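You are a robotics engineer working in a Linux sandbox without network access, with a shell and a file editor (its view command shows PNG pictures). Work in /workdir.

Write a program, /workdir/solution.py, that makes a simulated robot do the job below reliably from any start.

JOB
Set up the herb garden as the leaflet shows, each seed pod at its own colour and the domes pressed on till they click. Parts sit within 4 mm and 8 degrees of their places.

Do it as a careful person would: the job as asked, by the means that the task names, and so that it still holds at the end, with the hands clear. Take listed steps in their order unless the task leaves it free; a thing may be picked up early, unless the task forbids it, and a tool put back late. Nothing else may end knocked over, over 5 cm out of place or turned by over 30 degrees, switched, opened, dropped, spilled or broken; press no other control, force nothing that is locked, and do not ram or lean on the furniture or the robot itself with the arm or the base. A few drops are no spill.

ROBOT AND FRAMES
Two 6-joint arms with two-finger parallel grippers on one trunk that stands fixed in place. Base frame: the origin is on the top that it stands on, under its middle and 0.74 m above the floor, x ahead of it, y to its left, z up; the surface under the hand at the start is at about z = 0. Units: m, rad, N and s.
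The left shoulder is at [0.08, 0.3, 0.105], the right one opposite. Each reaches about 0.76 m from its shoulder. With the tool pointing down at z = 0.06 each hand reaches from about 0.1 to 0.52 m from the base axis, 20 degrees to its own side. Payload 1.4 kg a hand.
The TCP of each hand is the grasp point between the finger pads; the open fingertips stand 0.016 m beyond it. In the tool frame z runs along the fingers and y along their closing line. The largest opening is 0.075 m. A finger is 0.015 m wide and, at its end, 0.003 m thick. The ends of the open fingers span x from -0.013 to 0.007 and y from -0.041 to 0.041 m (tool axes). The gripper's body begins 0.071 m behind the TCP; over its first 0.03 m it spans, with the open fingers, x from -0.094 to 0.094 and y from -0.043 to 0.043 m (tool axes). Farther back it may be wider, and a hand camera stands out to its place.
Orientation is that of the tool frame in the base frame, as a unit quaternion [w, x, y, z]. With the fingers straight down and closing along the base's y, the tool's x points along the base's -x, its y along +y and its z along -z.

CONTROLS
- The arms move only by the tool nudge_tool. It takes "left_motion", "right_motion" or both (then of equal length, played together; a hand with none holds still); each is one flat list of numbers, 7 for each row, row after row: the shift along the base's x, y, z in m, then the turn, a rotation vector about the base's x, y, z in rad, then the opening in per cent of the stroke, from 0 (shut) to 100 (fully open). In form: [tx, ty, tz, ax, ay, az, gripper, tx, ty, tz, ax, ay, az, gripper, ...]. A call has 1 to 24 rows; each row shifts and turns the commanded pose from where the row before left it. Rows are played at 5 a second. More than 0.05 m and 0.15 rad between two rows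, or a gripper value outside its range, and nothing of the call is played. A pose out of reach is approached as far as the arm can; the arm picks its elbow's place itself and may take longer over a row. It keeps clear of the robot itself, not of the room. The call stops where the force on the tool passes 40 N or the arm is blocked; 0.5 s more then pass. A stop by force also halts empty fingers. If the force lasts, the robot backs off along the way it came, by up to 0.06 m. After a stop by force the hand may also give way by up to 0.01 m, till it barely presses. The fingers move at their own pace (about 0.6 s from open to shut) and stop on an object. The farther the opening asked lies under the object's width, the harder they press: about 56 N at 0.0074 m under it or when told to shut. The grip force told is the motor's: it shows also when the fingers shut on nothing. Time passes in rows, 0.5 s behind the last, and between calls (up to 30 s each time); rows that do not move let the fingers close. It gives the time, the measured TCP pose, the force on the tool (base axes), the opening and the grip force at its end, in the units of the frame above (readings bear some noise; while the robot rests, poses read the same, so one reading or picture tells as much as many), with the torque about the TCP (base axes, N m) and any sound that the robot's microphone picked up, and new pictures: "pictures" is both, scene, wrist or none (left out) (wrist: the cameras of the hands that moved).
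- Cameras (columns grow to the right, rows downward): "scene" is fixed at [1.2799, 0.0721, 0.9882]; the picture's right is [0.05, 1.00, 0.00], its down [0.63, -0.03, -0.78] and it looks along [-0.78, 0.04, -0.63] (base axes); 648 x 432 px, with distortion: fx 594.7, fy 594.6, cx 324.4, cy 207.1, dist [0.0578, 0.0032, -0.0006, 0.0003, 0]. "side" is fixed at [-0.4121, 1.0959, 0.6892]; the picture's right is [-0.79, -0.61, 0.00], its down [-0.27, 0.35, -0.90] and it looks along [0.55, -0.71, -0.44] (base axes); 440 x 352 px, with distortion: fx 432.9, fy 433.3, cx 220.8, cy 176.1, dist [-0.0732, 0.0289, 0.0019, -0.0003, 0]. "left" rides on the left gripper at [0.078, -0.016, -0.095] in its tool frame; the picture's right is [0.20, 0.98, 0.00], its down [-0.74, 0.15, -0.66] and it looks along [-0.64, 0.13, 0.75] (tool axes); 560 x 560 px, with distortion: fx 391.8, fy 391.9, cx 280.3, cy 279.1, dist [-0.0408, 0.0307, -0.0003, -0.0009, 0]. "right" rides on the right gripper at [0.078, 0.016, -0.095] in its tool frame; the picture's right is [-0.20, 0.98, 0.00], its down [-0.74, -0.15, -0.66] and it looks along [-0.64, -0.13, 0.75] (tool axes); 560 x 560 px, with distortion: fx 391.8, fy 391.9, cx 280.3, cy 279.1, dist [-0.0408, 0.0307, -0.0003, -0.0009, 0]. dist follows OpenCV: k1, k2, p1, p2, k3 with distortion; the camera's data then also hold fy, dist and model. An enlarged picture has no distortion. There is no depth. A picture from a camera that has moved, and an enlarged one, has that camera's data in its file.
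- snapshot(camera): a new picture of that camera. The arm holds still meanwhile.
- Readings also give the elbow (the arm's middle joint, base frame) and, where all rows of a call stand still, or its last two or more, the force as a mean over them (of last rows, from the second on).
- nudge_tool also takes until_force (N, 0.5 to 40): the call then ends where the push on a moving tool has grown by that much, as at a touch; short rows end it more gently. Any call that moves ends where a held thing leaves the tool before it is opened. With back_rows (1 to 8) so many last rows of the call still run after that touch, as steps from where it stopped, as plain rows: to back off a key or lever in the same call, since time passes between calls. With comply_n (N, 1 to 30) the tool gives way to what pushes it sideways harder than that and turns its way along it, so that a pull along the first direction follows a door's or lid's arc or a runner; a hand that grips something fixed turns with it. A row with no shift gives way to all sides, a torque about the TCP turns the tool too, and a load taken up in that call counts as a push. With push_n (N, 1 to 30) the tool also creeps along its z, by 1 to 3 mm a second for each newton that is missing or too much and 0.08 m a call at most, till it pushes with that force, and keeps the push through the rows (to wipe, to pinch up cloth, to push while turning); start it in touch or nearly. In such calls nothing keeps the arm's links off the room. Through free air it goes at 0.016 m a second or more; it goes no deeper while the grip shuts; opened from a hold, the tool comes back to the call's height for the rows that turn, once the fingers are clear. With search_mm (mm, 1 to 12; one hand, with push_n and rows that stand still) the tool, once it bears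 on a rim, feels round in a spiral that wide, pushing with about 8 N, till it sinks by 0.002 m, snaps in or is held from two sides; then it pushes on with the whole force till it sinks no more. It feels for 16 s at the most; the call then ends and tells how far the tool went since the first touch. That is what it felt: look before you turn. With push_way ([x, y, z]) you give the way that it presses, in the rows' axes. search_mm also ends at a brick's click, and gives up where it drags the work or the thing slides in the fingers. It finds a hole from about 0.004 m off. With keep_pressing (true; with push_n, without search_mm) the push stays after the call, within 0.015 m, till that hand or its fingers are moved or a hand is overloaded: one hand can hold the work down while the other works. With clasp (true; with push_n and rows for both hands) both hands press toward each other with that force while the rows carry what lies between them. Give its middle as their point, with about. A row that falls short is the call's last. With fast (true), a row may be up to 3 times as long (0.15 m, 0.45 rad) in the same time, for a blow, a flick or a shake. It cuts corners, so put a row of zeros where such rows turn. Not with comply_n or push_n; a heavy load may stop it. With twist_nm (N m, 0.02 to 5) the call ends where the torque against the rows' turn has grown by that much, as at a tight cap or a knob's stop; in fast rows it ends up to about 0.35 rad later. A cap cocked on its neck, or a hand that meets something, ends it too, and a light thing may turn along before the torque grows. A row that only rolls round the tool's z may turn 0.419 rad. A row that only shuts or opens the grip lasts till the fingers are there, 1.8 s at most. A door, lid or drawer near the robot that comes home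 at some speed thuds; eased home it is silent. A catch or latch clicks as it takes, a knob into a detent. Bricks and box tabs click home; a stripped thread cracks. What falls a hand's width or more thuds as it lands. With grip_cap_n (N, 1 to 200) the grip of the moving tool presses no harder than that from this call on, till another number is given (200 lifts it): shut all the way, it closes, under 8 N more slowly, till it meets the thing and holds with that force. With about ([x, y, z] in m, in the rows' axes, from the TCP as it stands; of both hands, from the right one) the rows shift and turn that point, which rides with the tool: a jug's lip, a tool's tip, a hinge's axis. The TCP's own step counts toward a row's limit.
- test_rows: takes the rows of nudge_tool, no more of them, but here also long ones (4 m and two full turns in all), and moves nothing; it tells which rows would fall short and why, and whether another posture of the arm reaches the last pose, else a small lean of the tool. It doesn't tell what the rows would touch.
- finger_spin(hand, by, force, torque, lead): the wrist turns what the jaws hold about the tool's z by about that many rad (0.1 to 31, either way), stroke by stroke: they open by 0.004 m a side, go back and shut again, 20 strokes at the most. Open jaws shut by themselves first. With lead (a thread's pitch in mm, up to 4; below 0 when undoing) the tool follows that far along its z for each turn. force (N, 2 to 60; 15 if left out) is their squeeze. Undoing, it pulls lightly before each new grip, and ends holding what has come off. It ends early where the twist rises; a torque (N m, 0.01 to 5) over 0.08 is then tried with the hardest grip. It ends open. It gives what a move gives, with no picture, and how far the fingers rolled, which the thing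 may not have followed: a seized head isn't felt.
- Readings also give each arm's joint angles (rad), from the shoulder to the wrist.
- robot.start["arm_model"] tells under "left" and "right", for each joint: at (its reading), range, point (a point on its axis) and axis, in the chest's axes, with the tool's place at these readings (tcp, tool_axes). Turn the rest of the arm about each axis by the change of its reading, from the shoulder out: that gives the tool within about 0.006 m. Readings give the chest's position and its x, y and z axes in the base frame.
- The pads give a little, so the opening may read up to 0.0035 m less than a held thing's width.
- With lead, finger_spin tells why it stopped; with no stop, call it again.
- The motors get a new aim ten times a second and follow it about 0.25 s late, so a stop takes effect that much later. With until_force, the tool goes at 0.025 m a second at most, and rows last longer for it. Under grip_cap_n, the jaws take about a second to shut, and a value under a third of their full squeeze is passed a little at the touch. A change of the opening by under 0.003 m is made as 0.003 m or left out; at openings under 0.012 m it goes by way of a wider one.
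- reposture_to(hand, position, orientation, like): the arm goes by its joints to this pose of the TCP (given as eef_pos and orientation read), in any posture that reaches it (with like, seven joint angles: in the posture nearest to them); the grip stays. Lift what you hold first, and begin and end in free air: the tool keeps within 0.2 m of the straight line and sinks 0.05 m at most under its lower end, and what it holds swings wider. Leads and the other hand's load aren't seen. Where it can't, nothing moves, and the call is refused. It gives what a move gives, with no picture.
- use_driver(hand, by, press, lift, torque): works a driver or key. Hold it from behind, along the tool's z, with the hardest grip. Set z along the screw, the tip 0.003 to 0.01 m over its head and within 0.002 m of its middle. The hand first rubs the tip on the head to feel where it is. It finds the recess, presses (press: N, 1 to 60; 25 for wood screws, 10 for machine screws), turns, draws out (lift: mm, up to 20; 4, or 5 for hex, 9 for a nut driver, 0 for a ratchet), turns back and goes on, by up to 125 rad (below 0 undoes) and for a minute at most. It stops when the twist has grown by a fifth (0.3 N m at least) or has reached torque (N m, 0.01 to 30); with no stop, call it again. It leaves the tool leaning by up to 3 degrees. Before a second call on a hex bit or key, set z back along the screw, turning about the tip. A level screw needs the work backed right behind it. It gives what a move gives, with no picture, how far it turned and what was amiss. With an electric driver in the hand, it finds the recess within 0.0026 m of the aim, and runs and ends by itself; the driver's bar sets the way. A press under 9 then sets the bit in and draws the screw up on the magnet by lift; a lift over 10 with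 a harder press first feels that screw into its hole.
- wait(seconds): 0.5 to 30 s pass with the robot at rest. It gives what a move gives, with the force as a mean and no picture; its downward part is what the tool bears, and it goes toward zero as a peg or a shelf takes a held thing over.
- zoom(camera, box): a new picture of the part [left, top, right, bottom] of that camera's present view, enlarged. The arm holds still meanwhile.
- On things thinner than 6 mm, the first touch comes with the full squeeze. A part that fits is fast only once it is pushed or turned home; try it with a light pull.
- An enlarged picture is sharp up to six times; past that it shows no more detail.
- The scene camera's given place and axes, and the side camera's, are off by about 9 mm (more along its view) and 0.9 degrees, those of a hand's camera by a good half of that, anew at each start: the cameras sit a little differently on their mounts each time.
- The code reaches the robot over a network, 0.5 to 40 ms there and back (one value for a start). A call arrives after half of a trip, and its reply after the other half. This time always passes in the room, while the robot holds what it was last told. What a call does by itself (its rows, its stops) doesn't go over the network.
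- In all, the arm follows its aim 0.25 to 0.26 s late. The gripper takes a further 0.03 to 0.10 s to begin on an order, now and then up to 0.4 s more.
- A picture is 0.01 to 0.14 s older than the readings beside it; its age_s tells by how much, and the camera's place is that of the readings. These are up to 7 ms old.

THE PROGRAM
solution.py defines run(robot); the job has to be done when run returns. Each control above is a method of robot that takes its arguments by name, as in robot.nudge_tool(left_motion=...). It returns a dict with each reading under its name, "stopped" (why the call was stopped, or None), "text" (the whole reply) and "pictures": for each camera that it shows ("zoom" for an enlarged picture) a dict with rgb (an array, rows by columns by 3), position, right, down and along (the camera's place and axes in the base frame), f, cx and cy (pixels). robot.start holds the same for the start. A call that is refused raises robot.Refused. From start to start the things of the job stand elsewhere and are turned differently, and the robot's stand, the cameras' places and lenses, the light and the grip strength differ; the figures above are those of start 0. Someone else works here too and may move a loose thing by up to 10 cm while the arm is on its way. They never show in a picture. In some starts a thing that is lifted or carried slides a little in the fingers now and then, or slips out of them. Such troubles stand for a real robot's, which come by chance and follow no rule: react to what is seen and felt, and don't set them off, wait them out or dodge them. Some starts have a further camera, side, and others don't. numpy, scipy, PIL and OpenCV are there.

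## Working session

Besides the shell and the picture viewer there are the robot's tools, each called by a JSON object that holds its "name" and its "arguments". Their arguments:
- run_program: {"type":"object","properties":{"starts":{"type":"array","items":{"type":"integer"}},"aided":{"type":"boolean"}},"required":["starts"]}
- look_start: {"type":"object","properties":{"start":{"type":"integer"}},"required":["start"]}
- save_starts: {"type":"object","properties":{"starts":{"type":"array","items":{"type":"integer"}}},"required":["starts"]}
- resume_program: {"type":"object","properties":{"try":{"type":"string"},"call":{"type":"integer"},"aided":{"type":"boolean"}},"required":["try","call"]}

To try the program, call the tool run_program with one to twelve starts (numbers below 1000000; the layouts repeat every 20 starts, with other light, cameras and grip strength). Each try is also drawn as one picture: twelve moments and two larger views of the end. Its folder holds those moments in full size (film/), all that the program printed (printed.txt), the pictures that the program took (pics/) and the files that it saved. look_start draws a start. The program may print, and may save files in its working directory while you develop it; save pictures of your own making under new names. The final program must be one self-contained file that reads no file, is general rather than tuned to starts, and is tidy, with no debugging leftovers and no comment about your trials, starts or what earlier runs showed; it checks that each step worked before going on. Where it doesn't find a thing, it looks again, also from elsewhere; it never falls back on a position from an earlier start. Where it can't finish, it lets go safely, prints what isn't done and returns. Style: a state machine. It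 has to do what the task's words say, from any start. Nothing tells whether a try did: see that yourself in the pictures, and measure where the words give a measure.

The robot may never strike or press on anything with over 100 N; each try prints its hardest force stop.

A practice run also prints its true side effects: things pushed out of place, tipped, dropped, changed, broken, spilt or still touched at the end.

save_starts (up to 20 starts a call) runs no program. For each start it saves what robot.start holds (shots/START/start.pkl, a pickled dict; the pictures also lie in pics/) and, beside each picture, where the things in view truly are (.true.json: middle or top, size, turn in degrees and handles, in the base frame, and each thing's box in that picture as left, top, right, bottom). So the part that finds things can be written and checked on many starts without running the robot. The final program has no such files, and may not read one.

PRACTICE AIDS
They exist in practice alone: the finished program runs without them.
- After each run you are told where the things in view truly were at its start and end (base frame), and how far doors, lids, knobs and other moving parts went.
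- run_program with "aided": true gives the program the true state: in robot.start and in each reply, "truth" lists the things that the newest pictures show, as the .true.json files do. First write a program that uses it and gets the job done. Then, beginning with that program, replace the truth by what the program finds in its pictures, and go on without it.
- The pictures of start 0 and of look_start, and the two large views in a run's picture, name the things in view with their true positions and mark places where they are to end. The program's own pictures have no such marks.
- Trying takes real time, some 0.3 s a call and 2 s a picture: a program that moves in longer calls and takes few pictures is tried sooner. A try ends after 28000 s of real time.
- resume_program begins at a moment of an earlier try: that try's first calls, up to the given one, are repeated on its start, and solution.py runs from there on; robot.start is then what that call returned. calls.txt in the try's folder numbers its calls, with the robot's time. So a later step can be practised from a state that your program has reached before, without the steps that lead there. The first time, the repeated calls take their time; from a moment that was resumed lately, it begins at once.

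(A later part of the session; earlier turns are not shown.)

```bash
cd /workdir && cat src/g_world.py
```

```text
# ----------------------------------------------------------------------------------------------
# Finding the things and keeping them in sight.

SURVEY_FLOOR = 0.16
WORK_AREA = np.array([0.12, -0.42, -2 * MM]), np.array([0.56, 0.7, 20 * MM])
# Where the left hand's camera looks, as x, y and roll; the right one mirrors it.
OUTLOOKS = ((0.33, 0.5, 60), (0.36, 0.3, 0), (0.28, 0.11, -90), (0.38, 0, -30), (0.24, -0.17, -30))


class World:
    def __init__(self, robot):
        self.belief = Filter()
        self.rig = Rig(robot, self.belief)
        self.everything = [Thing(kind, spec.shape, Frame(self.belief, None, self.belief.add(np.eye(4), np.zeros(6))))
                           for kind, spec in KINDS.items() for _ in range(spec.count)]
        self.tank = next(thing for thing in self.everything if thing.kind == "tank")
        self.label_votes = np.zeros((len(POT_HOLES), len(POD_COLOURS)))
        self.mirages = []    # kinds and places of what seemed a thing and was none

    @property
    def things(self):
        """The things whose places are known."""
        lost = [thing.frame for thing in self.everything if not thing.found]
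        return [thing for thing in self.everything if not any(thing.frame.hangs_on(frame) for frame in lost)]

    def on_tank(self, thing):
        return thing.frame.hangs_on(self.tank.frame)

    def lose(self, thing):
        thing.frame.hang_on(None)
        thing.found = False

    def taken(self):
        return Solids([(thing.frame.pose(), thing.shape) for thing in self.things])

    def room(self, arm, without=None, floor=20 * MM):
        """The room that an arm has while the other one is parked."""
        other = self.rig.other(arm)
        moving = [arm.hand] + ([without.frame] if without else [])
        things = [thing for thing in self.things if not any(thing.frame.hangs_on(frame) for frame in moving)]
        return Room(arm, things, other.placed_shapes(parking(other)), floor)

    def travel(self, arm, goal, **options):
        """Goes along a route; where a leg falls short, it makes up for that before the next one."""
        if margin(goal) < 0:
            raise Blocked
        legs = self.room(arm, **options).route(goal)
        for leg in legs:
            self.rig.sweep(arm, *leg)
            if leg is not legs[-1] and np.linalg.norm((arm.hand.pose() - arm.tool_at(leg[-1]))[:3, 3]) > 8 * MM:
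                self.rig.sweep(arm, leg[-1])

    def rise(self, arm, height):
        self.rig.sweep(arm, *self.room(arm).climb(arm.joints, height))

    def park(self, arm, **options):
        if np.abs(arm.joints - parking(arm)).max() > 5 * DEG:
            self.travel(arm, parking(arm), **options)

    def fit(self, view, things=None):
        things = self.things if things is None else things
        return Fit(self.belief, view, things, [thing for thing in self.things if thing not in things])

    def observe(self, view, *wanted):
        """Fits all things to a view. Wanted ones that fit poorly are also sought somewhat farther off."""
        before = self.belief.state()
        fit = self.fit(view)
        for thing, scale in itertools.product(wanted, (1, 2.2)):
            spec = KINDS[thing.kind]
            if fit.share(thing) and fit.support(thing) < spec.convincing:
                first = self.belief.state()
                self.belief.restore(before)
                held = any(thing.frame.parent is arm.hand for arm in self.rig.arms)
                self.belief.loosen(thing.frame.link, scale * spec.doubt(held, thing.frame.parent is None))
                loosened, second = self.belief.state(), self.fit(view)
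                if second.support(thing) > max(fit.support(thing) + 0.08, 0.9 * spec.convincing):
                    fit, before = second, loosened
                else:
                    self.belief.restore(first)
        for thing, sight in fit.seen.items():
            if thing.kind == "deck":
                self.read_labels(sight)
        return fit

    def read_labels(self, sight):
        layers = DIRECTIONS + np.array([COLOUR_NAMES.index(colour) for colour in POD_COLOURS])
        for spot, pixel in zip(sight.spots_shown, sight.pixels[len(sight.shown):]):
            if sight.thing.shape.colours[spot] == "label":
                hole = np.abs(np.array(POT_HOLES)[:, 1] * MM - sight.thing.shape.spots[spot, 1]).argmin()
                self.label_votes[hole] += sight.view.evidence(layers, pixel, 1.0)

    def label_colours(self):
        """The colours of the deck's labels, hole by hole."""
        votes = self.label_votes / np.maximum(self.label_votes.sum(1, keepdims=True), 1)
        return [POD_COLOURS[k] for k in linear_sum_assignment(-votes)[1]]

    def calibrate(self, arm):
        """Finds how the hand's camera sits, from the fingers in its picture."""
        gripper = Thing("gripper", gripper_shape(arm.width), arm.hand)
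        return bool(Fit(self.belief, self.rig.view(arm), [gripper]).seen)

    @contextlib.contextmanager
    def glance(self, arm, point, distance, roll, floor=SURVEY_FLOOR):
        """Points the hand's camera at a place and gives a list with the view, which is empty if it can't get there."""
        q, views = self.room(arm, floor=floor).lookout(point, distance, roll), []
        if q is not None:
            self.park(self.rig.other(arm), floor=floor)
            self.travel(arm, q, floor=floor)
            views.append(self.rig.view(arm, keep=True))
        try:
            yield views
        finally:
            for view in views:
                self.belief.remove(view.camera.parent.link)

    def outlooks(self):
        return [(arm, np.array([x, y * arm.side, 0.03]), 0.36, roll * arm.side * DEG)
                for arm in self.rig.arms for x, y, roll in OUTLOOKS if y * arm.side > WORK_AREA[0][1]]

    def survey(self):
        """Looks the table over from above with both hands and finds what things these views show."""
        for arm in self.rig.arms:
            self.rise(arm, 0.22)
            self.rig.sweep(arm, parking(arm))
            self.calibrate(arm)
        with contextlib.ExitStack() as glances:
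            views = [view for outlook in self.outlooks() for view in glances.enter_context(self.glance(*outlook))]
            for kind in KINDS:
                self.discover(kind, views)

    def search(self, enough, near, hints, fallen):
        """Looks for the missing things, first around a place and then everywhere, until enough are found.

        hints are rows of a thing, a frame and a pose in it where that thing may well be.
        Things of the fallen kinds are also sought lying down."""
        tops = [thing.points()[:, 2].max() for thing in self.everything if self.on_tank(thing) and not self.tank.found]
        floor = max([SURVEY_FLOOR] + tops)
        arms = sorted(self.rig.arms, key=lambda arm: np.linalg.norm(arm.foot.pose()[:3, 3] - near) + 0.2 * bool(arm.held))
        outlooks = [(arm, near, 0.3, RANDOM.choice((-60, 0, 60)) * DEG) for arm in (arms[0], *arms)]
        outlooks += sorted(self.outlooks(), key=lambda outlook: np.linalg.norm(outlook[1] - near))
        for outlook in outlooks:
            with self.glance(*outlook, floor) as views:
                for view in views:
                    self.review(view)
                    self.follow_up(hints, view)
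                new = [thing for kind in KINDS for thing in self.discover(kind, views)]
                new += [thing for kind in fallen for thing in self.discover(kind, views, fallen=True)]
            for thing in new:
                self.confirm(thing, (outlook[0], self.rig.other(outlook[0])), floor)
            if views and enough():
                return
        self.mirages.clear()

    def follow_up(self, hints, view):
        for thing, parent, local in hints:
            middle = apply((parent.pose() if parent else np.eye(4)) @ local, thing.shape.extent()[0])
            if not thing.found and self.free_for(thing, middle):
                self.adopt(thing, parent, local, view, [view])

    def inspect(self, thing, arms, floor=0.1):
        """How well a look from a new side, by the first arm that gets one, bears a thing out; None if there is none."""
        for arm in arms:
            distance, roll = 0.16 + 1.5 * thing.shape.extent()[1], RANDOM.choice((-60, 60)) * DEG
            with self.glance(arm, thing.middle(), distance, roll, floor) as views:
                for fit in [self.observe(view, thing) for view in views]:
                    if fit.share(thing) > 0.2:
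                        return fit.support(thing)
        return None

    def confirm(self, thing, arms, floor):
        """Forgets a thing that one view has shown if a view from elsewhere does not bear it out."""
        middle, support = thing.middle(), self.inspect(thing, arms, floor)
        if support is not None and support < 0.8 * KINDS[thing.kind].convincing:
            self.mirages.append((thing.kind, middle))
            self.lose(thing)
            thing.frame.put(None, np.eye(4), np.zeros(6))

    def free_for(self, thing, middle):
        """Whether no other thing of its kind is known to be at this place."""
        return all(np.linalg.norm(other.middle() - middle) > 20 * MM for other in self.things if other.kind == thing.kind)

    def review(self, view):
        """Gives up the loose things that a view should show plainly and does not."""
        fit = self.observe(view)
        for thing in fit.missed:
            if thing.frame.parent is None and fit.share(thing) > 0.5:
                self.lose(thing)

    def discover(self, kind, views, fallen=False):
        """Scans views for the missing things of a kind. Takes up and returns those that all the views bear out."""
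        spec, taken = KINDS[kind], self.taken()
        missing = [thing for thing in self.everything if thing.kind == kind and not thing.found]
        candidates, new = [], []
        for view, (rest, low, high) in itertools.product(views, self.haunts(kind, fallen) if missing else ()):
            scan = Scan(spec.shape, view, rest, spec.headings if abs(rest[2, 2]) > 0.99 else 2 * np.pi)
            candidates += [(score, inverse(view.camera.pose()) @ place, view, rest, (low[2] + high[2]) / 2)
                           for score, place in scan.best(low, high, taken, 2 + len(missing))]
        for _, seen, view, *resting in sorted(candidates, key=lambda item: -item[0])[:6 + 3 * len(missing)]:
            middle = apply(view.camera.pose() @ seen, spec.shape.extent()[0])
            refuted = any(other == kind and np.linalg.norm(place - middle) < 12 * MM for other, place in self.mirages)
            if len(new) < len(missing) and not refuted and self.taken().distance(middle[None])[0] > 4 * MM:
                if self.adopt(missing[len(new)], view.camera, seen, view, views, resting):
                    new.append(missing[len(new)])
        return new

    def haunts(self, kind, fallen):
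        """Rows of an attitude in which a kind of thing may rest and two corners of where it may do so."""
        spec, (low, high) = KINDS[kind], np.array(WORK_AREA)
        if spec.large:
            low[2] = high[2] = 0 if kind == "tank" else 12 * MM
        if not fallen:
            return [(np.eye(4), low, high)]
        rows = [(rest, low, high) for rest in spec.rests()]
        for deck in self.things:
            if deck.kind == "deck" and self.on_tank(deck) and not spec.large:
                corners = deck.points().min(0), deck.points().max(0)
                corners[0][2], corners[1][2] = deck.frame.pose()[2, 3] + np.array([2, 12]) * MM
                rows += [(rest, *corners) for rest in (np.eye(4), *spec.rests())]
        return rows

    def adopt(self, thing, parent, local, first, views, resting=None):
        """Takes a thing up at a pose in some frame, if a first view and then the others bear that out.

        resting is its attitude and the height of what it rests on."""
        belief, spec, frame, before = self.belief, KINDS[thing.kind], thing.frame, self.belief.state()
        frame.put(parent, local, spread(7 if resting else 3, (3, 3, 4 if spec.headings else 0.1)))
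        frame.hang_on(None)
        if resting:
            rest, height = resting
            place = frame.pose() @ inverse(rest)
            level = pose((*place[:2, 3], height), rot(Z, heading(place))) @ rest
            tilt = 0.4 if rest[2, 2] > 0.99 else 3
            frame.pin(None, level, spread((99, 99, 0.5 if thing is self.tank else 7), (tilt, tilt, 99)), rest)
        thing.found, evidence = True, []
        for view in sorted(views, key=lambda view: view is not first):
            fit = self.fit(view, [thing])
            if view is first and fit.support(thing) < spec.convincing:
                break
            evidence.append(fit.share(thing) * np.array([1, fit.support(thing), fit.tint(thing)]))
        share, support, tint = sum(evidence, np.zeros(3))
        thing.found = share > 0.35 and support > 0.7 * spec.convincing * share and tint > 0.2 * share
        if not thing.found:
            belief.restore(before)
        return thing.found
```

```bash
cd /workdir && cat src/h_job.py; cat mk.sh dev/hook.py dev/log.py
```

```text
# ----------------------------------------------------------------------------------------------
# The job.

MOST_SETBACKS = 10
MOST_PUSHES = 3
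SEATED = 3 * MM            # the height over its seat up to which a part needs no push
NEARLY_SEATED = 4.5 * MM
CLICK_FORCES = (10, 16, 21, 26)
WIGGLES = np.array([1.4, 2.0, 1.1, 2.6]) * MM


class State(Enum):
    SURVEY = auto()     # find the things
    CHOOSE = auto()     # take the leaflet's next step and plan it
    FIND = auto()       # look for what is missing
    REACH = auto()      # bring the fingers round the part
    GRASP = auto()      # shut them and lift
    CARRY = auto()      # take the part over its seat
    ALIGN = auto()      # line it up
    INSERT = auto()     # lower it home
    RELEASE = auto()    # let go and back off
    CHECK = auto()      # see whether it sits
    PRESS = auto()      # push it home from above
    RECOVER = auto()    # get clear after a trouble
    FINISH = auto()     # clear the hands and tell what is not done
    DONE = auto()


@dataclass(eq=False)
class Step:
    """One part of the leaflet: it goes to a seat on the part of an earlier step."""
    kind: str
    base: "Step" = None
    seat: tuple = (0, 0, 0)
    label: int = None         # a pod goes by the colour of this label
    part: Thing = None        # once it sits
    clicked: bool = False
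    pushes: int = 0           # with a fingertip, since the part was put in
    setbacks: int = 0

    def local(self):
        return pose(np.array(self.seat) * MM)

    def place(self):
        return self.base.part.frame.pose() @ self.local()

    def misfit(self, part):
        """How far a part lies to the side of the seat, how far above it, and how far it is turned."""
        spec, offset = KINDS[self.kind], inverse(self.place()) @ part.frame.pose()
        turn = abs(heading(offset)) if spec.headings else 0.0
        turn = min(turn, np.pi - turn) if spec.reversible else turn
        return np.linalg.norm(apply(offset, spec.depth * MM * Z)[:2]), offset[2, 3], max(lean(offset), turn)

    def entered_by(self, part):
        """Whether a part is so placed that a push from above may take it home."""
        spec, (aside, height, turn) = KINDS[self.kind], self.misfit(part)
        return aside < 5 * MM and turn < (15 if spec.clicks else 7) * DEG and -5 * MM < height < (spec.depth + 2) * MM


def leaflet():
    tank = Step("tank")
    deck = Step("deck", tank, (0, 0, 66))
    pots = [Step("pot", deck, (*hole, -36.3)) for hole in POT_HOLES]
    post = Step("post", tank, (*SOCKET, 65.5))
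    return [tank, Step("pump", tank, (*CRADLE, 7)), deck, Step("gauge", deck, (*GAUGE_HOLE, -44.2)), *pots,
            *(Step("pod", pot, (0, 0, 4), label) for label, pot in enumerate(pots)),
            *(Step("dome", pot, (0, 0, 46.3)) for pot in pots), post, Step("lamp", post, (0, 0, 130))]


def shows_grille(sight, side):
    """Whether a long face of the pump shows the bars of its grille."""
    across = np.linspace(-13, 13, 53)
    points = np.array([[(15 * side, y, z) for y in across] for z in (10, 14, 18)]) * MM
    light = cv2.remap(sight.view.tones[..., 0], sight.pixels_of(points).astype(np.float32), None, cv2.INTER_LINEAR).mean(0)
    return abs((light - light.mean()) @ np.exp(2j * np.pi * across / 4.1)) / len(across) > 0.015


class Job:
    def __init__(self, robot):
        self.world = World(robot)
        self.rig, self.belief = self.world.rig, self.world.belief
        self.steps = leaflet()
        self.step, self.arm = self.steps[0], self.rig.arms[0]
        self.part = self.plan = self.trouble = None
        self.origin = None              # where the part last rested on the table
        self.base = self.goal = None    # it is on its way to this pose on this thing, or on the table
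        self.spots = []                 # flat places where a part may be set down

    def run(self):
        state = State.SURVEY
        while state is not State.DONE:
            state = self.advance(state)

    def advance(self, state):
        clicks = self.rig.clicks
        try:
            following = getattr(self, state.name.lower())()
        except Trouble as trouble:
            self.trouble = trouble
            self.step.setbacks += 1
            following = State.RECOVER if self.step.setbacks < MOST_SETBACKS + 4 else State.FINISH
        self.step.clicked |= self.rig.clicks > clicks and state in (State.INSERT, State.PRESS)
        return following

    # What the states share.

    @property
    def spec(self):
        return KINDS[self.step.kind]

    def loose_parts(self):
        used = [step.part for step in self.steps]
        return [thing for thing in self.world.things if thing.kind == self.step.kind and thing not in used]

    def all_at_hand(self):
        return self.world.tank.found and bool(self.loose_parts())

    def target(self):
        return self.base.frame.pose() @ self.goal if self.base else self.goal

    def grasping(self, distance):
        """The tool's pose at a distance behind its grip on the part."""
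        return backed(self.part.frame.pose() @ self.plan.tool, distance)

    def seating(self, height):
        """The tool's pose with the held part at a height over its goal."""
        return raised(self.target(), height) @ inverse(self.part.frame.link.value)

    def height(self):
        return self.step.misfit(self.part)[1]

    def unsettle(self, thing, shift_mm, turn_deg):
        """Allows for a thing having been pushed a little."""
        spin = turn_deg if KINDS[thing.kind].headings else 0
        self.belief.loosen(thing.frame.link, spread(shift_mm, (turn_deg, turn_deg, spin)))

    def look(self, may_be_hidden=False):
        """Takes a picture, which has to show the part and, near its seat, the garden."""
        world, part = self.world, self.part
        near = self.base and np.linalg.norm((self.target() - part.frame.pose())[:2, 3]) < 40 * MM
        fit = world.observe(self.rig.view(self.arm), part, *([world.tank] if near else []))
        if near and fit.share(world.tank) > 0.15 and not any(world.on_tank(thing) for thing in fit.seen if thing is not part):
            raise Unseen(world.tank)
        if fit.lacks(part) or not (may_be_hidden or part in fit.seen):
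            raise Unseen(part)
        return fit

    def servo(self, goal, onward, point, tolerance):
        """Corrects and looks until a point of the tool is in line with its goal. Returns by how much it is still off."""
        for count in itertools.count():
            tool, hand = goal(), self.arm.hand.pose()
            miss = apply(hand, point) - apply(tool, point)
            aside, askew = np.linalg.norm(np.cross(miss, onward)), np.linalg.norm(rotvec((inverse(tool) @ hand)[:3, :3]))
            if count == 3 or (aside < tolerance * (1 + count / 4) and abs(miss @ onward) < 3 * MM and askew < 1.2 * DEG):
                return aside
            self.rig.settle(self.arm, tool, onward, point, 0.7 * tolerance)
            self.look(may_be_hidden=True)

    def put_back(self):
        self.base, self.goal = None, self.origin
        return State.CARRY

    def let_go(self):
        arm, part = self.arm, self.part
        arm.held = None
        part.frame.hang_on(self.base and self.base.frame)
        self.unsettle(part, 1, 1.5)
        self.rig.open_to(arm, self.plan.grip.width * MM + PLAY)
        self.rig.withdraw(arm, backed(arm.hand.pose(), STANDOFF))

    # The states.

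    def survey(self):
        self.world.survey()
        self.spots = [thing.frame.pose()[:3, 3] for thing in self.world.things if thing.kind == "dome"]
        return State.CHOOSE

    def choose(self):
        for step in self.steps:
            if step.part and not step.part.found:
                step.part = None
        step = next((step for step in self.steps if step.part is None), None)
        if step is None or step.setbacks >= MOST_SETBACKS:
            return State.FINISH
        if step is not self.step:
            self.step, self.part, self.origin = step, None, None
        if step.label is not None:
            step.kind = self.world.label_colours()[step.label] + " pod"
        if not self.all_at_hand():
            return State.FIND
        if step.base is None:
            step.part = self.world.tank
            return State.CHOOSE
        parts = sorted(self.loose_parts(), key=lambda thing: np.linalg.norm((thing.frame.pose() - step.place())[:3, 3]))
        if step.entered_by(parts[0]) and step.pushes < MOST_PUSHES:
            self.part, self.base, self.goal = parts[0], step.base.part, step.local()
            self.part.frame.hang_on(self.base.frame)
            return State.CHECK
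        for self.base, self.part in itertools.product((step.base.part, None), parts):
            self.plan = self.plan_move()
            if self.plan:
                self.arm = self.plan.arm
                self.goal = inverse(self.base.frame.pose()) @ self.plan.goal if self.base else self.plan.goal
                return State.REACH
        step.setbacks += 3
        return State.FIND

    def plan_move(self):
        """Plans the part's way to its seat or, with no base, to where it can be taken anew."""
        spec, start, place = self.spec, self.part.frame.pose(), self.step.place()
        rooms = [self.world.room(arm, self.part, self.part.points()[:, 2].min()) for arm in self.rig.arms]
        if self.base:
            return plan_transfer(rooms, spec, start, place, spec.hover * MM, whim=float(self.step.setbacks > 1))
        here = np.r_[apply(start, np.array(spec.grips[0].point) * MM)[:2], rooms[0].floor]
        return plan_staging(rooms, spec, start, place, [here] if spec.flat or lean(start) > 45 * DEG else self.spots)

    def find(self):
        lost = self.part if self.world.tank.found else self.world.tank
        near = lost.middle() if lost and lost.middle()[0] > WORK_AREA[0][0] else np.mean(WORK_AREA, 0)
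        hints = [(thing, None, thing.frame.pose()) for thing in self.world.everything]
        if self.step.base and self.world.tank.found:
            hints += [(thing, self.step.base.part.frame, self.step.local())
                      for thing in self.world.everything if thing.kind == self.step.kind]
        fallen = [self.step.kind] if isinstance(self.trouble, Slipped) or self.step.setbacks >= 3 else []
        self.world.search(self.all_at_hand, near * [1, 1, 0.5], hints, fallen)
        if not self.all_at_hand():
            self.step.setbacks += 3
        if self.arm.held:
            return State.CARRY if self.world.tank.found else self.put_back()
        return State.CHOOSE

    def reach(self):
        arm, part, planned = self.arm, self.part, self.part.frame.pose()
        self.world.park(self.rig.other(arm))
        arm.opening = self.plan.grip.width * MM + PLAY
        self.world.travel(arm, arm.joints_for(self.grasping(STANDOFF)))
        sight = self.look().seen[part]
        facing = unit(inverse(sight.relative())[:3, 3])[0]
        if part.kind == "pump" and abs(facing) > 0.3 and shows_grille(sight, np.sign(facing)) != (facing < 0):
            part.frame.link.value = part.frame.link.value @ pose(rotation=rot(Z, np.pi))
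        moved = log(inverse(planned) @ part.frame.pose())
        if np.linalg.norm(moved[:3]) > 20 * MM or np.linalg.norm(moved[3:]) > 12 * DEG:
            self.step.setbacks += 1
            return State.CHOOSE
        onward = self.grasping(0)[:3, 2]
        self.servo(lambda: self.grasping(STANDOFF), onward, PAD, 3 * MM)
        self.rig.glide(arm, self.grasping(0))
        self.look()
        if self.servo(lambda: self.grasping(0), onward, PAD, 2 * MM) > 4.5 * MM:
            raise Blocked
        return State.GRASP

    def grasp(self):
        arm, part, width = self.arm, self.part, self.plan.grip.width * MM
        if self.origin is None or not self.world.on_tank(part):
            self.origin = part.frame.pose()
        part.frame.hang_on(arm.hand)
        self.rig.open_to(arm, 0, self.spec.squeeze)
        self.unsettle(part, 1.5, 1.5)
        self.look(may_be_hidden=True)
        pads = apply(inverse(self.grasping(0)) @ arm.hand.pose(), PAD) - PAD
        if not width - 4.5 * MM < arm.width < width + 1.5 * MM or np.linalg.norm(pads) > 6.5 * MM:
            raise Blocked
        arm.held, arm.least_width = part, min(0.6 * arm.width, arm.width - 3 * MM)
        self.step.clicked, self.step.pushes = False, 0
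        self.rig.withdraw(arm, raised(arm.hand.pose(), LIFT))
        self.unsettle(part, 0.7, 1.5)
        self.look(may_be_hidden=True)
        return State.CARRY

    def carry(self):
        arm, goal = self.arm, self.goal
        for turn in filter(self.spec.turnable, np.array([0, 15, -15, 30, -30, 60, -60, 180, 0]) * DEG):
            self.goal = goal @ pose(rotation=rot(Z, turn))
            reachable = min(margin(arm.joints_for(self.seating(height))) for height in (0, self.plan.hover)) > 0.02
            if reachable:
                break
        if self.base and (not reachable or self.step.setbacks >= MOST_SETBACKS):
            return self.put_back()
        self.world.park(self.rig.other(arm))
        self.world.travel(arm, arm.joints_for(self.seating(self.plan.hover)))
        self.unsettle(self.part, 0.5, 1)
        return State.ALIGN

    def align(self):
        in_hole = self.base or (not self.spec.flat and self.goal[2, 3] < 10 * MM)
        entry = (self.spec.depth + 5) * MM if in_hole else 6 * MM
        if self.look().lacks(self.base):
            raise Unseen(self.base)
        self.servo(lambda: self.seating(max(self.plan.hover, entry)), -Z, self.part.frame.link.value[:3, 3], 2.5 * MM)
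        self.rig.glide(self.arm, self.seating(entry))
        self.unsettle(self.part, 0.3, 0.3)
        self.look(may_be_hidden=True)
        self.servo(lambda: self.seating(entry), -Z, self.part.frame.link.value[:3, 3], 0.9 * MM)
        return State.INSERT

    def insert(self):
        arm, spec = self.arm, self.spec
        for radius in WIGGLES if spec.snug else (0, *WIGGLES[:2]):
            if radius:
                self.wiggle(radius)
            self.rig.lower(arm, self.seating(2 * MM))
            if not self.base or self.sunk() < (spec.depth - 5) * MM:
                self.rig.press(arm, spec.push)
                if not self.base or self.sunk() < NEARLY_SEATED:
                    return State.RELEASE
                self.rig.press(arm, min(spec.push + 10, spec.squeeze))
                if self.sunk() < NEARLY_SEATED or (self.step.setbacks and self.step.entered_by(self.part)):
                    return State.RELEASE
                break
        self.step.setbacks += 1
        self.rig.ease(arm)
        self.rig.withdraw(arm, raised(arm.hand.pose(), (spec.depth + 10) * MM - self.height()))
        self.unsettle(self.part, 1, 1.5)
        return State.CARRY

    def wiggle(self, radius):
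        """Leads the part round in small circles while it sinks past the rim of its seat."""
        shares = np.linspace(0, 1, 22)
        heights = (self.spec.depth + 1 - 5 * shares) * MM
        offsets = [rot(Z, 7 * np.pi * share) @ X * radius * min(1.3 - 0.6 * share, 8 - 8 * share) for share in shares]
        path = [self.arm.joints_for(pose(offset) @ self.seating(height)) for offset, height in zip(offsets, heights)]
        if min(map(margin, path)) > 0:
            self.rig.follow(self.arm, path)

    def sunk(self):
        """How high the held part still is after a push, which may have slid the fingers along it."""
        part = self.part
        self.unsettle(part, (0.7, 0.7, 2), 1)
        if self.height() < 0:
            part.frame.link.value = part.frame.link.value @ pose(-self.height() * Z)
        if not KINDS[self.base.kind].large:
            self.unsettle(self.base, (1, 1, 0), 0.5)
        self.look(may_be_hidden=True)
        return self.height()

    def release(self):
        self.rig.ease(self.arm)
        self.let_go()
        return State.CHECK

    def check(self):
        step, part = self.step, self.part
        seen = part in self.look(may_be_hidden=True).seen
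        if not self.base:
            return State.CHOOSE
        if not seen or not step.entered_by(part) or (self.height() > SEATED and not self.spec.clicks):
            self.unsettle(part, 1.5, 2)
            seen |= bool(self.world.inspect(part, (self.arm, self.rig.other(self.arm))))
        if not seen:
            raise Unseen(part)
        low = self.height() < (NEARLY_SEATED if step.pushes else SEATED)
        if step.entered_by(part) and (step.clicked or (low and (step.pushes == MOST_PUSHES or not self.spec.clicks))):
            step.part = part
            seated = step.local() @ pose(rotation=rot(Z, heading(part.frame.link.value)))
            part.frame.pin(self.base.frame, seated, spread((2, 2, 0.5), (1, 1, 99)))
            return State.CHOOSE
        if step.entered_by(part) and step.pushes < MOST_PUSHES:
            return State.PRESS
        step.setbacks += 1
        return State.CHOOSE

    def press(self):
        part, clicks = self.part, self.rig.clicks
        top = np.array(self.spec.top) * MM
        self.step.pushes += 1
        arm, rotation = plan_press([self.world.room(arm) for arm in self.rig.arms], apply(part.frame.pose(), top))
        self.arm = arm

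        def over(height):
            return pose(apply(part.frame.pose(), top) + height * Z, rotation) @ pose(-FINGERTIP)

        self.world.park(self.rig.other(arm))
        self.world.travel(arm, arm.joints_for(over(25 * MM)))
        self.rig.open_to(arm, 0, 10)
        self.look()
        self.servo(lambda: over(10 * MM), -Z, FINGERTIP, 1.5 * MM)
        self.rig.lower(arm, over(2 * MM))
        for force in CLICK_FORCES if self.spec.clicks else (self.spec.push + 4 * self.step.pushes,):
            self.rig.press(arm, force)
            if self.rig.clicks > clicks or np.linalg.norm((over(0) - arm.hand.pose())[:2, 3]) > 6 * MM:
                break
        self.rig.ease(arm)
        self.rig.withdraw(arm, raised(arm.hand.pose(), 25 * MM))
        self.unsettle(part, (1, 1, 3), 3)
        return State.CHECK

    def recover(self):
        arm, part, trouble = self.arm, self.part, self.trouble
        unseen = trouble.args[0] if isinstance(trouble, Unseen) else None
        if isinstance(trouble, Slipped):
            arm.held = None
            self.world.lose(part)
        self.rig.ease(arm)
        if arm.held and unseen is part and not self.base:
            self.rig.lower(arm, self.seating(0))
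            return State.RELEASE
        if part and part.frame.parent is arm.hand and not arm.held:
            self.base = None
            self.let_go()
        elif arm.opening and not arm.held:
            self.rig.withdraw(arm, backed(arm.hand.pose(), STANDOFF / 2))
        self.world.rise(arm, max(arm.hand.pose()[2, 3] + 40 * MM, 0.2))
        if unseen and unseen is not arm.held:
            self.world.lose(unseen)
        if arm.held and unseen and unseen is not self.world.tank:
            return self.put_back()
        return State.FIND

    def finish(self):
        with contextlib.suppress(Trouble):
            if self.arm.held:
                self.base = None
                self.rig.lower(self.arm, raised(self.arm.hand.pose(), -self.part.points()[:, 2].min()))
                self.rig.press(self.arm, 4)
                self.rig.ease(self.arm)
                self.let_go()
        for arm in self.rig.arms:
            with contextlib.suppress(Trouble):
                self.world.park(arm)
        left = [step.kind for step in self.steps if step.part is None]
        print("Not done: " + ", ".join(left) if left else "The herb garden is set up.")
        return State.DONE


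def run(robot):
    Job(robot).run()
#!/bin/bash
# usage: mk.sh 'dict(...)' [extra.py]
cd /workdir
{ cat src/*.py dev/hook.py; sed "s|^_cfg = CFG|_cfg = $1|" dev/log.py; [ -n "$2" ] && cat $2; } > solution.py
python -c "import ast;ast.parse(open('solution.py').read())"


# ===== development hooks =====
import pickle, sys, types, time, os
np.set_printoptions(precision=1, suppress=True, linewidth=190)
U6 = np.array([1e3] * 3 + [57.3] * 3)
_m = sys.modules['sol'] = types.ModuleType('sol')
for _k, _v in list(globals().items()):
    if isinstance(_v, type) and _v.__module__ == Rig.__module__ and _k != 'Rig':
        setattr(_m, _k, _v); _v.__module__ = 'sol'
_m.Rig = Rig; Rig.__module__ = 'sol'
View.__getstate__ = lambda s: {**s.__dict__, 'maps': {}, 'tones': None, 'covered': None, 'rgb': s.rgb if s.camera else s.rgb.shape}
def _setstate(s, d):
    s.__dict__.update(d); s.rgb = np.zeros(s.rgb, np.uint8) if isinstance(s.rgb, tuple) else s.rgb; View.__init__(s, dict(rgb=s.rgb, f=s.focal[0], fy=s.focal[1], cx=s.centre[0], cy=s.centre[1], dist=s.distortion), s.camera, s.robot_solids)
View.__setstate__ = _setstate
Rig.__getstate__ = lambda s: {**s.__dict__, 'robot': None, 'reply': {k: v for k, v in s.reply.items() if k != 'pictures'}}
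class Spy:
    def __init__(s, robot, n=0): s.r, s.n, s.start, s.Refused = robot, n, robot.start, robot.Refused
    def __getattr__(s, name):
        def call(**kw):
            r = getattr(s.r, name)(**kw); s.n += 1
            if name not in ('snapshot', 'zoom'):
                extra = [l for l in r['text'].split('\n') if not l.startswith(('left_', 'right_', 'time', 'chest')) and 'joints allow' not in l]
                if extra or r['stopped']: print('   !!', s.n, r['stopped'], extra, {k: v for k, v in r.items() if not k.startswith(('left_', 'right_', 'time', 'chest', 'text', 'pictures', 'stopped', 'truth')) and 'joints allow' not in k})
            return r
        return call
# ===== logging wrapper =====
import json
_cfg = CFG
def _hm(T): return np.r_[T[:3, 3] * 1e3, rotvec(T[:3, :3]) / DEG]
def _rep(fit, wanted=()):
    return ' '.join(f"{'' if g is fit.seen else '!'}{t.kind.split()[0]}:{s.support()[0]*100:.0f}/{s.share*10:.0f}{'' if s.support()[1] > .3 else 'c%.0f' % (s.support()[1]*100)}" for g in (fit.seen, fit.missed) for t, s in g.items() if t in wanted or not wanted)
def _draw(fit):
    im = fit.view.rgb.copy()
    for group, c in ((fit.seen, (0, 255, 0)), (fit.missed, (255, 0, 0))):
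        for s in group.values():
            for u, n in zip(s.pixels, s.normals):
                t = n[::-1] * [1, -1] * 1.2; cv2.line(im, tuple(((u - t) * 16).round().astype(int)), tuple(((u + t) * 16).round().astype(int)), c, 1, cv2.LINE_AA, 4)
    return im[::-1, ::-1] if im.shape[0] == im.shape[1] else im
_out = open('log.txt', 'w', buffering=1)
_print = print
def P(*a): _print(' '.join(' '.join(map(str, a)).split()), file=_out)
def print(*a, **k): P(*a); _print(*a, **k)
class Spy2(Spy):
    def __getattr__(s, name):
        def call(**kw):
            try: r = getattr(s.r, name)(**kw)
            except s.Refused as e: P('REFUSED', name, e); raise
            s.n += 1
            if r.get('truth'): s.__dict__['truth'] = r['truth']
            extra = [l for l in r['text'].split('\n') if l and not l.startswith(('left_', 'right_', 'time', 'chest')) and 'joints allow' not in l and 'stops so far' not in l]
            if name not in ('snapshot', 'zoom'):
                opts = {k: v for k, v in kw.items() if not k.endswith('motion')}
                a = 'left' if 'left_motion' in kw else 'right'
                if extra or r['stopped'] or opts: P('#%d' % s.n, ' '.join(f'{k[:6]}={v}' for k, v in opts.items() if k != 'push_way'), ('!! ' if extra else '') + ' '.join(extra)[:160], 'F', np.array(r[a + '_wrist_force']).round().astype(int), 'w %.1f g %.0f' % (r[a + '_width'] * 1e3, r[a + '_grip_force']), 'z %.1f' % (r[a + '_eef_pos'][2] * 1e3))
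            elif r.get('heard'): P('#%d' % s.n, '!! heard', r['heard'])
            return r
        return call
_observe = World.observe
def _obs(self, view, *wanted):
    fit = _observe(self, view, *wanted); j = _job[0]; n = self.rig.robot.n; msg = ''
    try:
        if j.part and j.part in self.things and j.plan and j.step and j.step.base and wanted:
            hand = inverse(j.arm.hand.pose()) @ j.part.frame.pose() @ j.plan.tool
            seat = inverse(j.target()) @ j.part.frame.pose()
            msg = 'hand ' + str(_hm(hand)) + (' seat ' + str(_hm(seat)) if np.hypot(*seat[:2, 3]) < .03 else '')
    except Exception as e: msg = repr(e)
    P('@%d' % n, _rep(fit, wanted), msg)
    if _cfg.get('draw'): cv2.imwrite(f'o{n:04d}.jpg', _draw(fit)[:, :, ::-1], [cv2.IMWRITE_JPEG_QUALITY, 85])
    return fit
World.observe = _obs
_adopt = World.adopt
def _ad(self, thing, parent, local, first, views, resting=None):
    r = _adopt(self, thing, parent, local, first, views, resting)
    if r and _job[0].steps[0].part:
        P('adopt', thing.kind, 'scan' if resting else 'hint', _hm(thing.frame.pose()).round())
        if _cfg.get('draw'):
            st = self.belief.state(); cv2.imwrite(f'a{self.rig.robot.n:04d}_{thing.kind[:4]}.jpg', _draw(self.fit(first, [thing]))[:, :, ::-1]); self.belief.restore(st)
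    return r
World.adopt = _ad
_settle = Rig.settle
def _set(self, arm, tool, onward, point, tolerance):
    F = Rig.follow; ms = []
    def f(s, *a, **k):
        r = F(s, *a, **k); ms.append(np.linalg.norm(np.cross(apply(arm.hand.pose(), point) - apply(tool, point), onward)) * 1e3); return r
    Rig.follow = f
    try: _settle(self, arm, tool, onward, point, tolerance)
    finally: Rig.follow = F; P('settle', np.array(ms))
Rig.settle = _set
_send = Rig.send; _mot = open('mot.txt', 'w', buffering=1)
def _sd(self, arm, commands, **o):
    q0, c0 = arm.joints, arm.command
    try: return _send(self, arm, commands, **o)
    finally: _print(json.dumps(dict(n=self.robot.n, arm=arm.name, by=' '.join(sys._getframe(k).f_code.co_name for k in (3, 4)), o=list(o), q0=q0.round(5).tolist(), c0=c0.round(5).tolist(), c=np.round(commands, 5).tolist(), q=arm.joints.round(5).tolist(), way=arm.way.tolist(), F=arm.force.tolist(), held=arm.held and arm.held.kind, stop=bool(self.reply['stopped']))), file=_mot)
Rig.send = _sd
_job = [None]
def run(robot):
    if _cfg.get('load'):
        job, state, n = pickle.load(open(_cfg['load'], 'rb')); job.rig.robot = Spy2(robot, n); state = State[state]
        for a, b in zip(job.steps, leaflet()): a.seat = b.seat
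        for t in job.world.everything: t.shape = KINDS[t.kind].shape
        for a in job.rig.arms: q = a.joints; a.read(robot.start); a.command = a.command + a.joints - q
    else:
        job, state = Job(Spy2(robot)), State.SURVEY
    if _cfg.get('only'): job.steps = [s for s in job.steps if s.kind in _cfg['only']]
    _job[0] = job; t0 = time.time()
    if 'extra' in globals() and extra(job): return
    while state is not State.DONE:
        n = job.rig.robot.n
        P(f"{state.name} n={n} t={job.rig.reply['time']:.0f} {job.step.kind if state is not State.CHOOSE else ''}", f'!! {type(job.trouble).__name__} {[a.kind for a in job.trouble.args if isinstance(a, Thing)]}' if state is State.RECOVER else '')
        if state.name in _cfg.get('save', ('CHOOSE',)):
            tr, job.trouble = job.trouble, job.trouble and type(job.trouble)(*job.trouble.args)
            pickle.dump((job, state.name, n), open(f'j{n:04d}_{state.name}.pkl', 'wb'))
        if _cfg.get('stop') and state is State.CHOOSE and sum(s.part is not None for s in job.steps) >= _cfg['stop']: state = State.FINISH
        if _cfg.get('limit') and job.step.setbacks >= _cfg['limit'] and not job.arm.held: state = State.FINISH
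        before = state; state = job.advance(state)
        if before is State.SURVEY: P(' | '.join(f"{t.kind} {np.r_[t.frame.pose()[:3, 3] * 1e3, heading(t.frame.pose()) / DEG].round().astype(int)}" for t in job.world.things))
        if state is State.REACH:
            a, b = job.part.frame.pose() @ job.plan.tool, job.plan.goal @ job.plan.tool
            P(f"plan {job.arm.name} {'' if job.base else 'STAGE'} cost {job.plan.cost:.1f} tilt {np.arccos(-a[2,2])/DEG:.0f} az {np.arctan2(-a[1,0],-a[0,0])/DEG:.0f}>{np.arctan2(-b[1,0],-b[0,0])/DEG:.0f} {job.plan.grip.point} from {(job.part.frame.pose()[:3,3]*1e3).round()}")
    P('labels', job.world.label_votes.round().astype(int).tolist())
    P('real', round(time.time() - t0))
```

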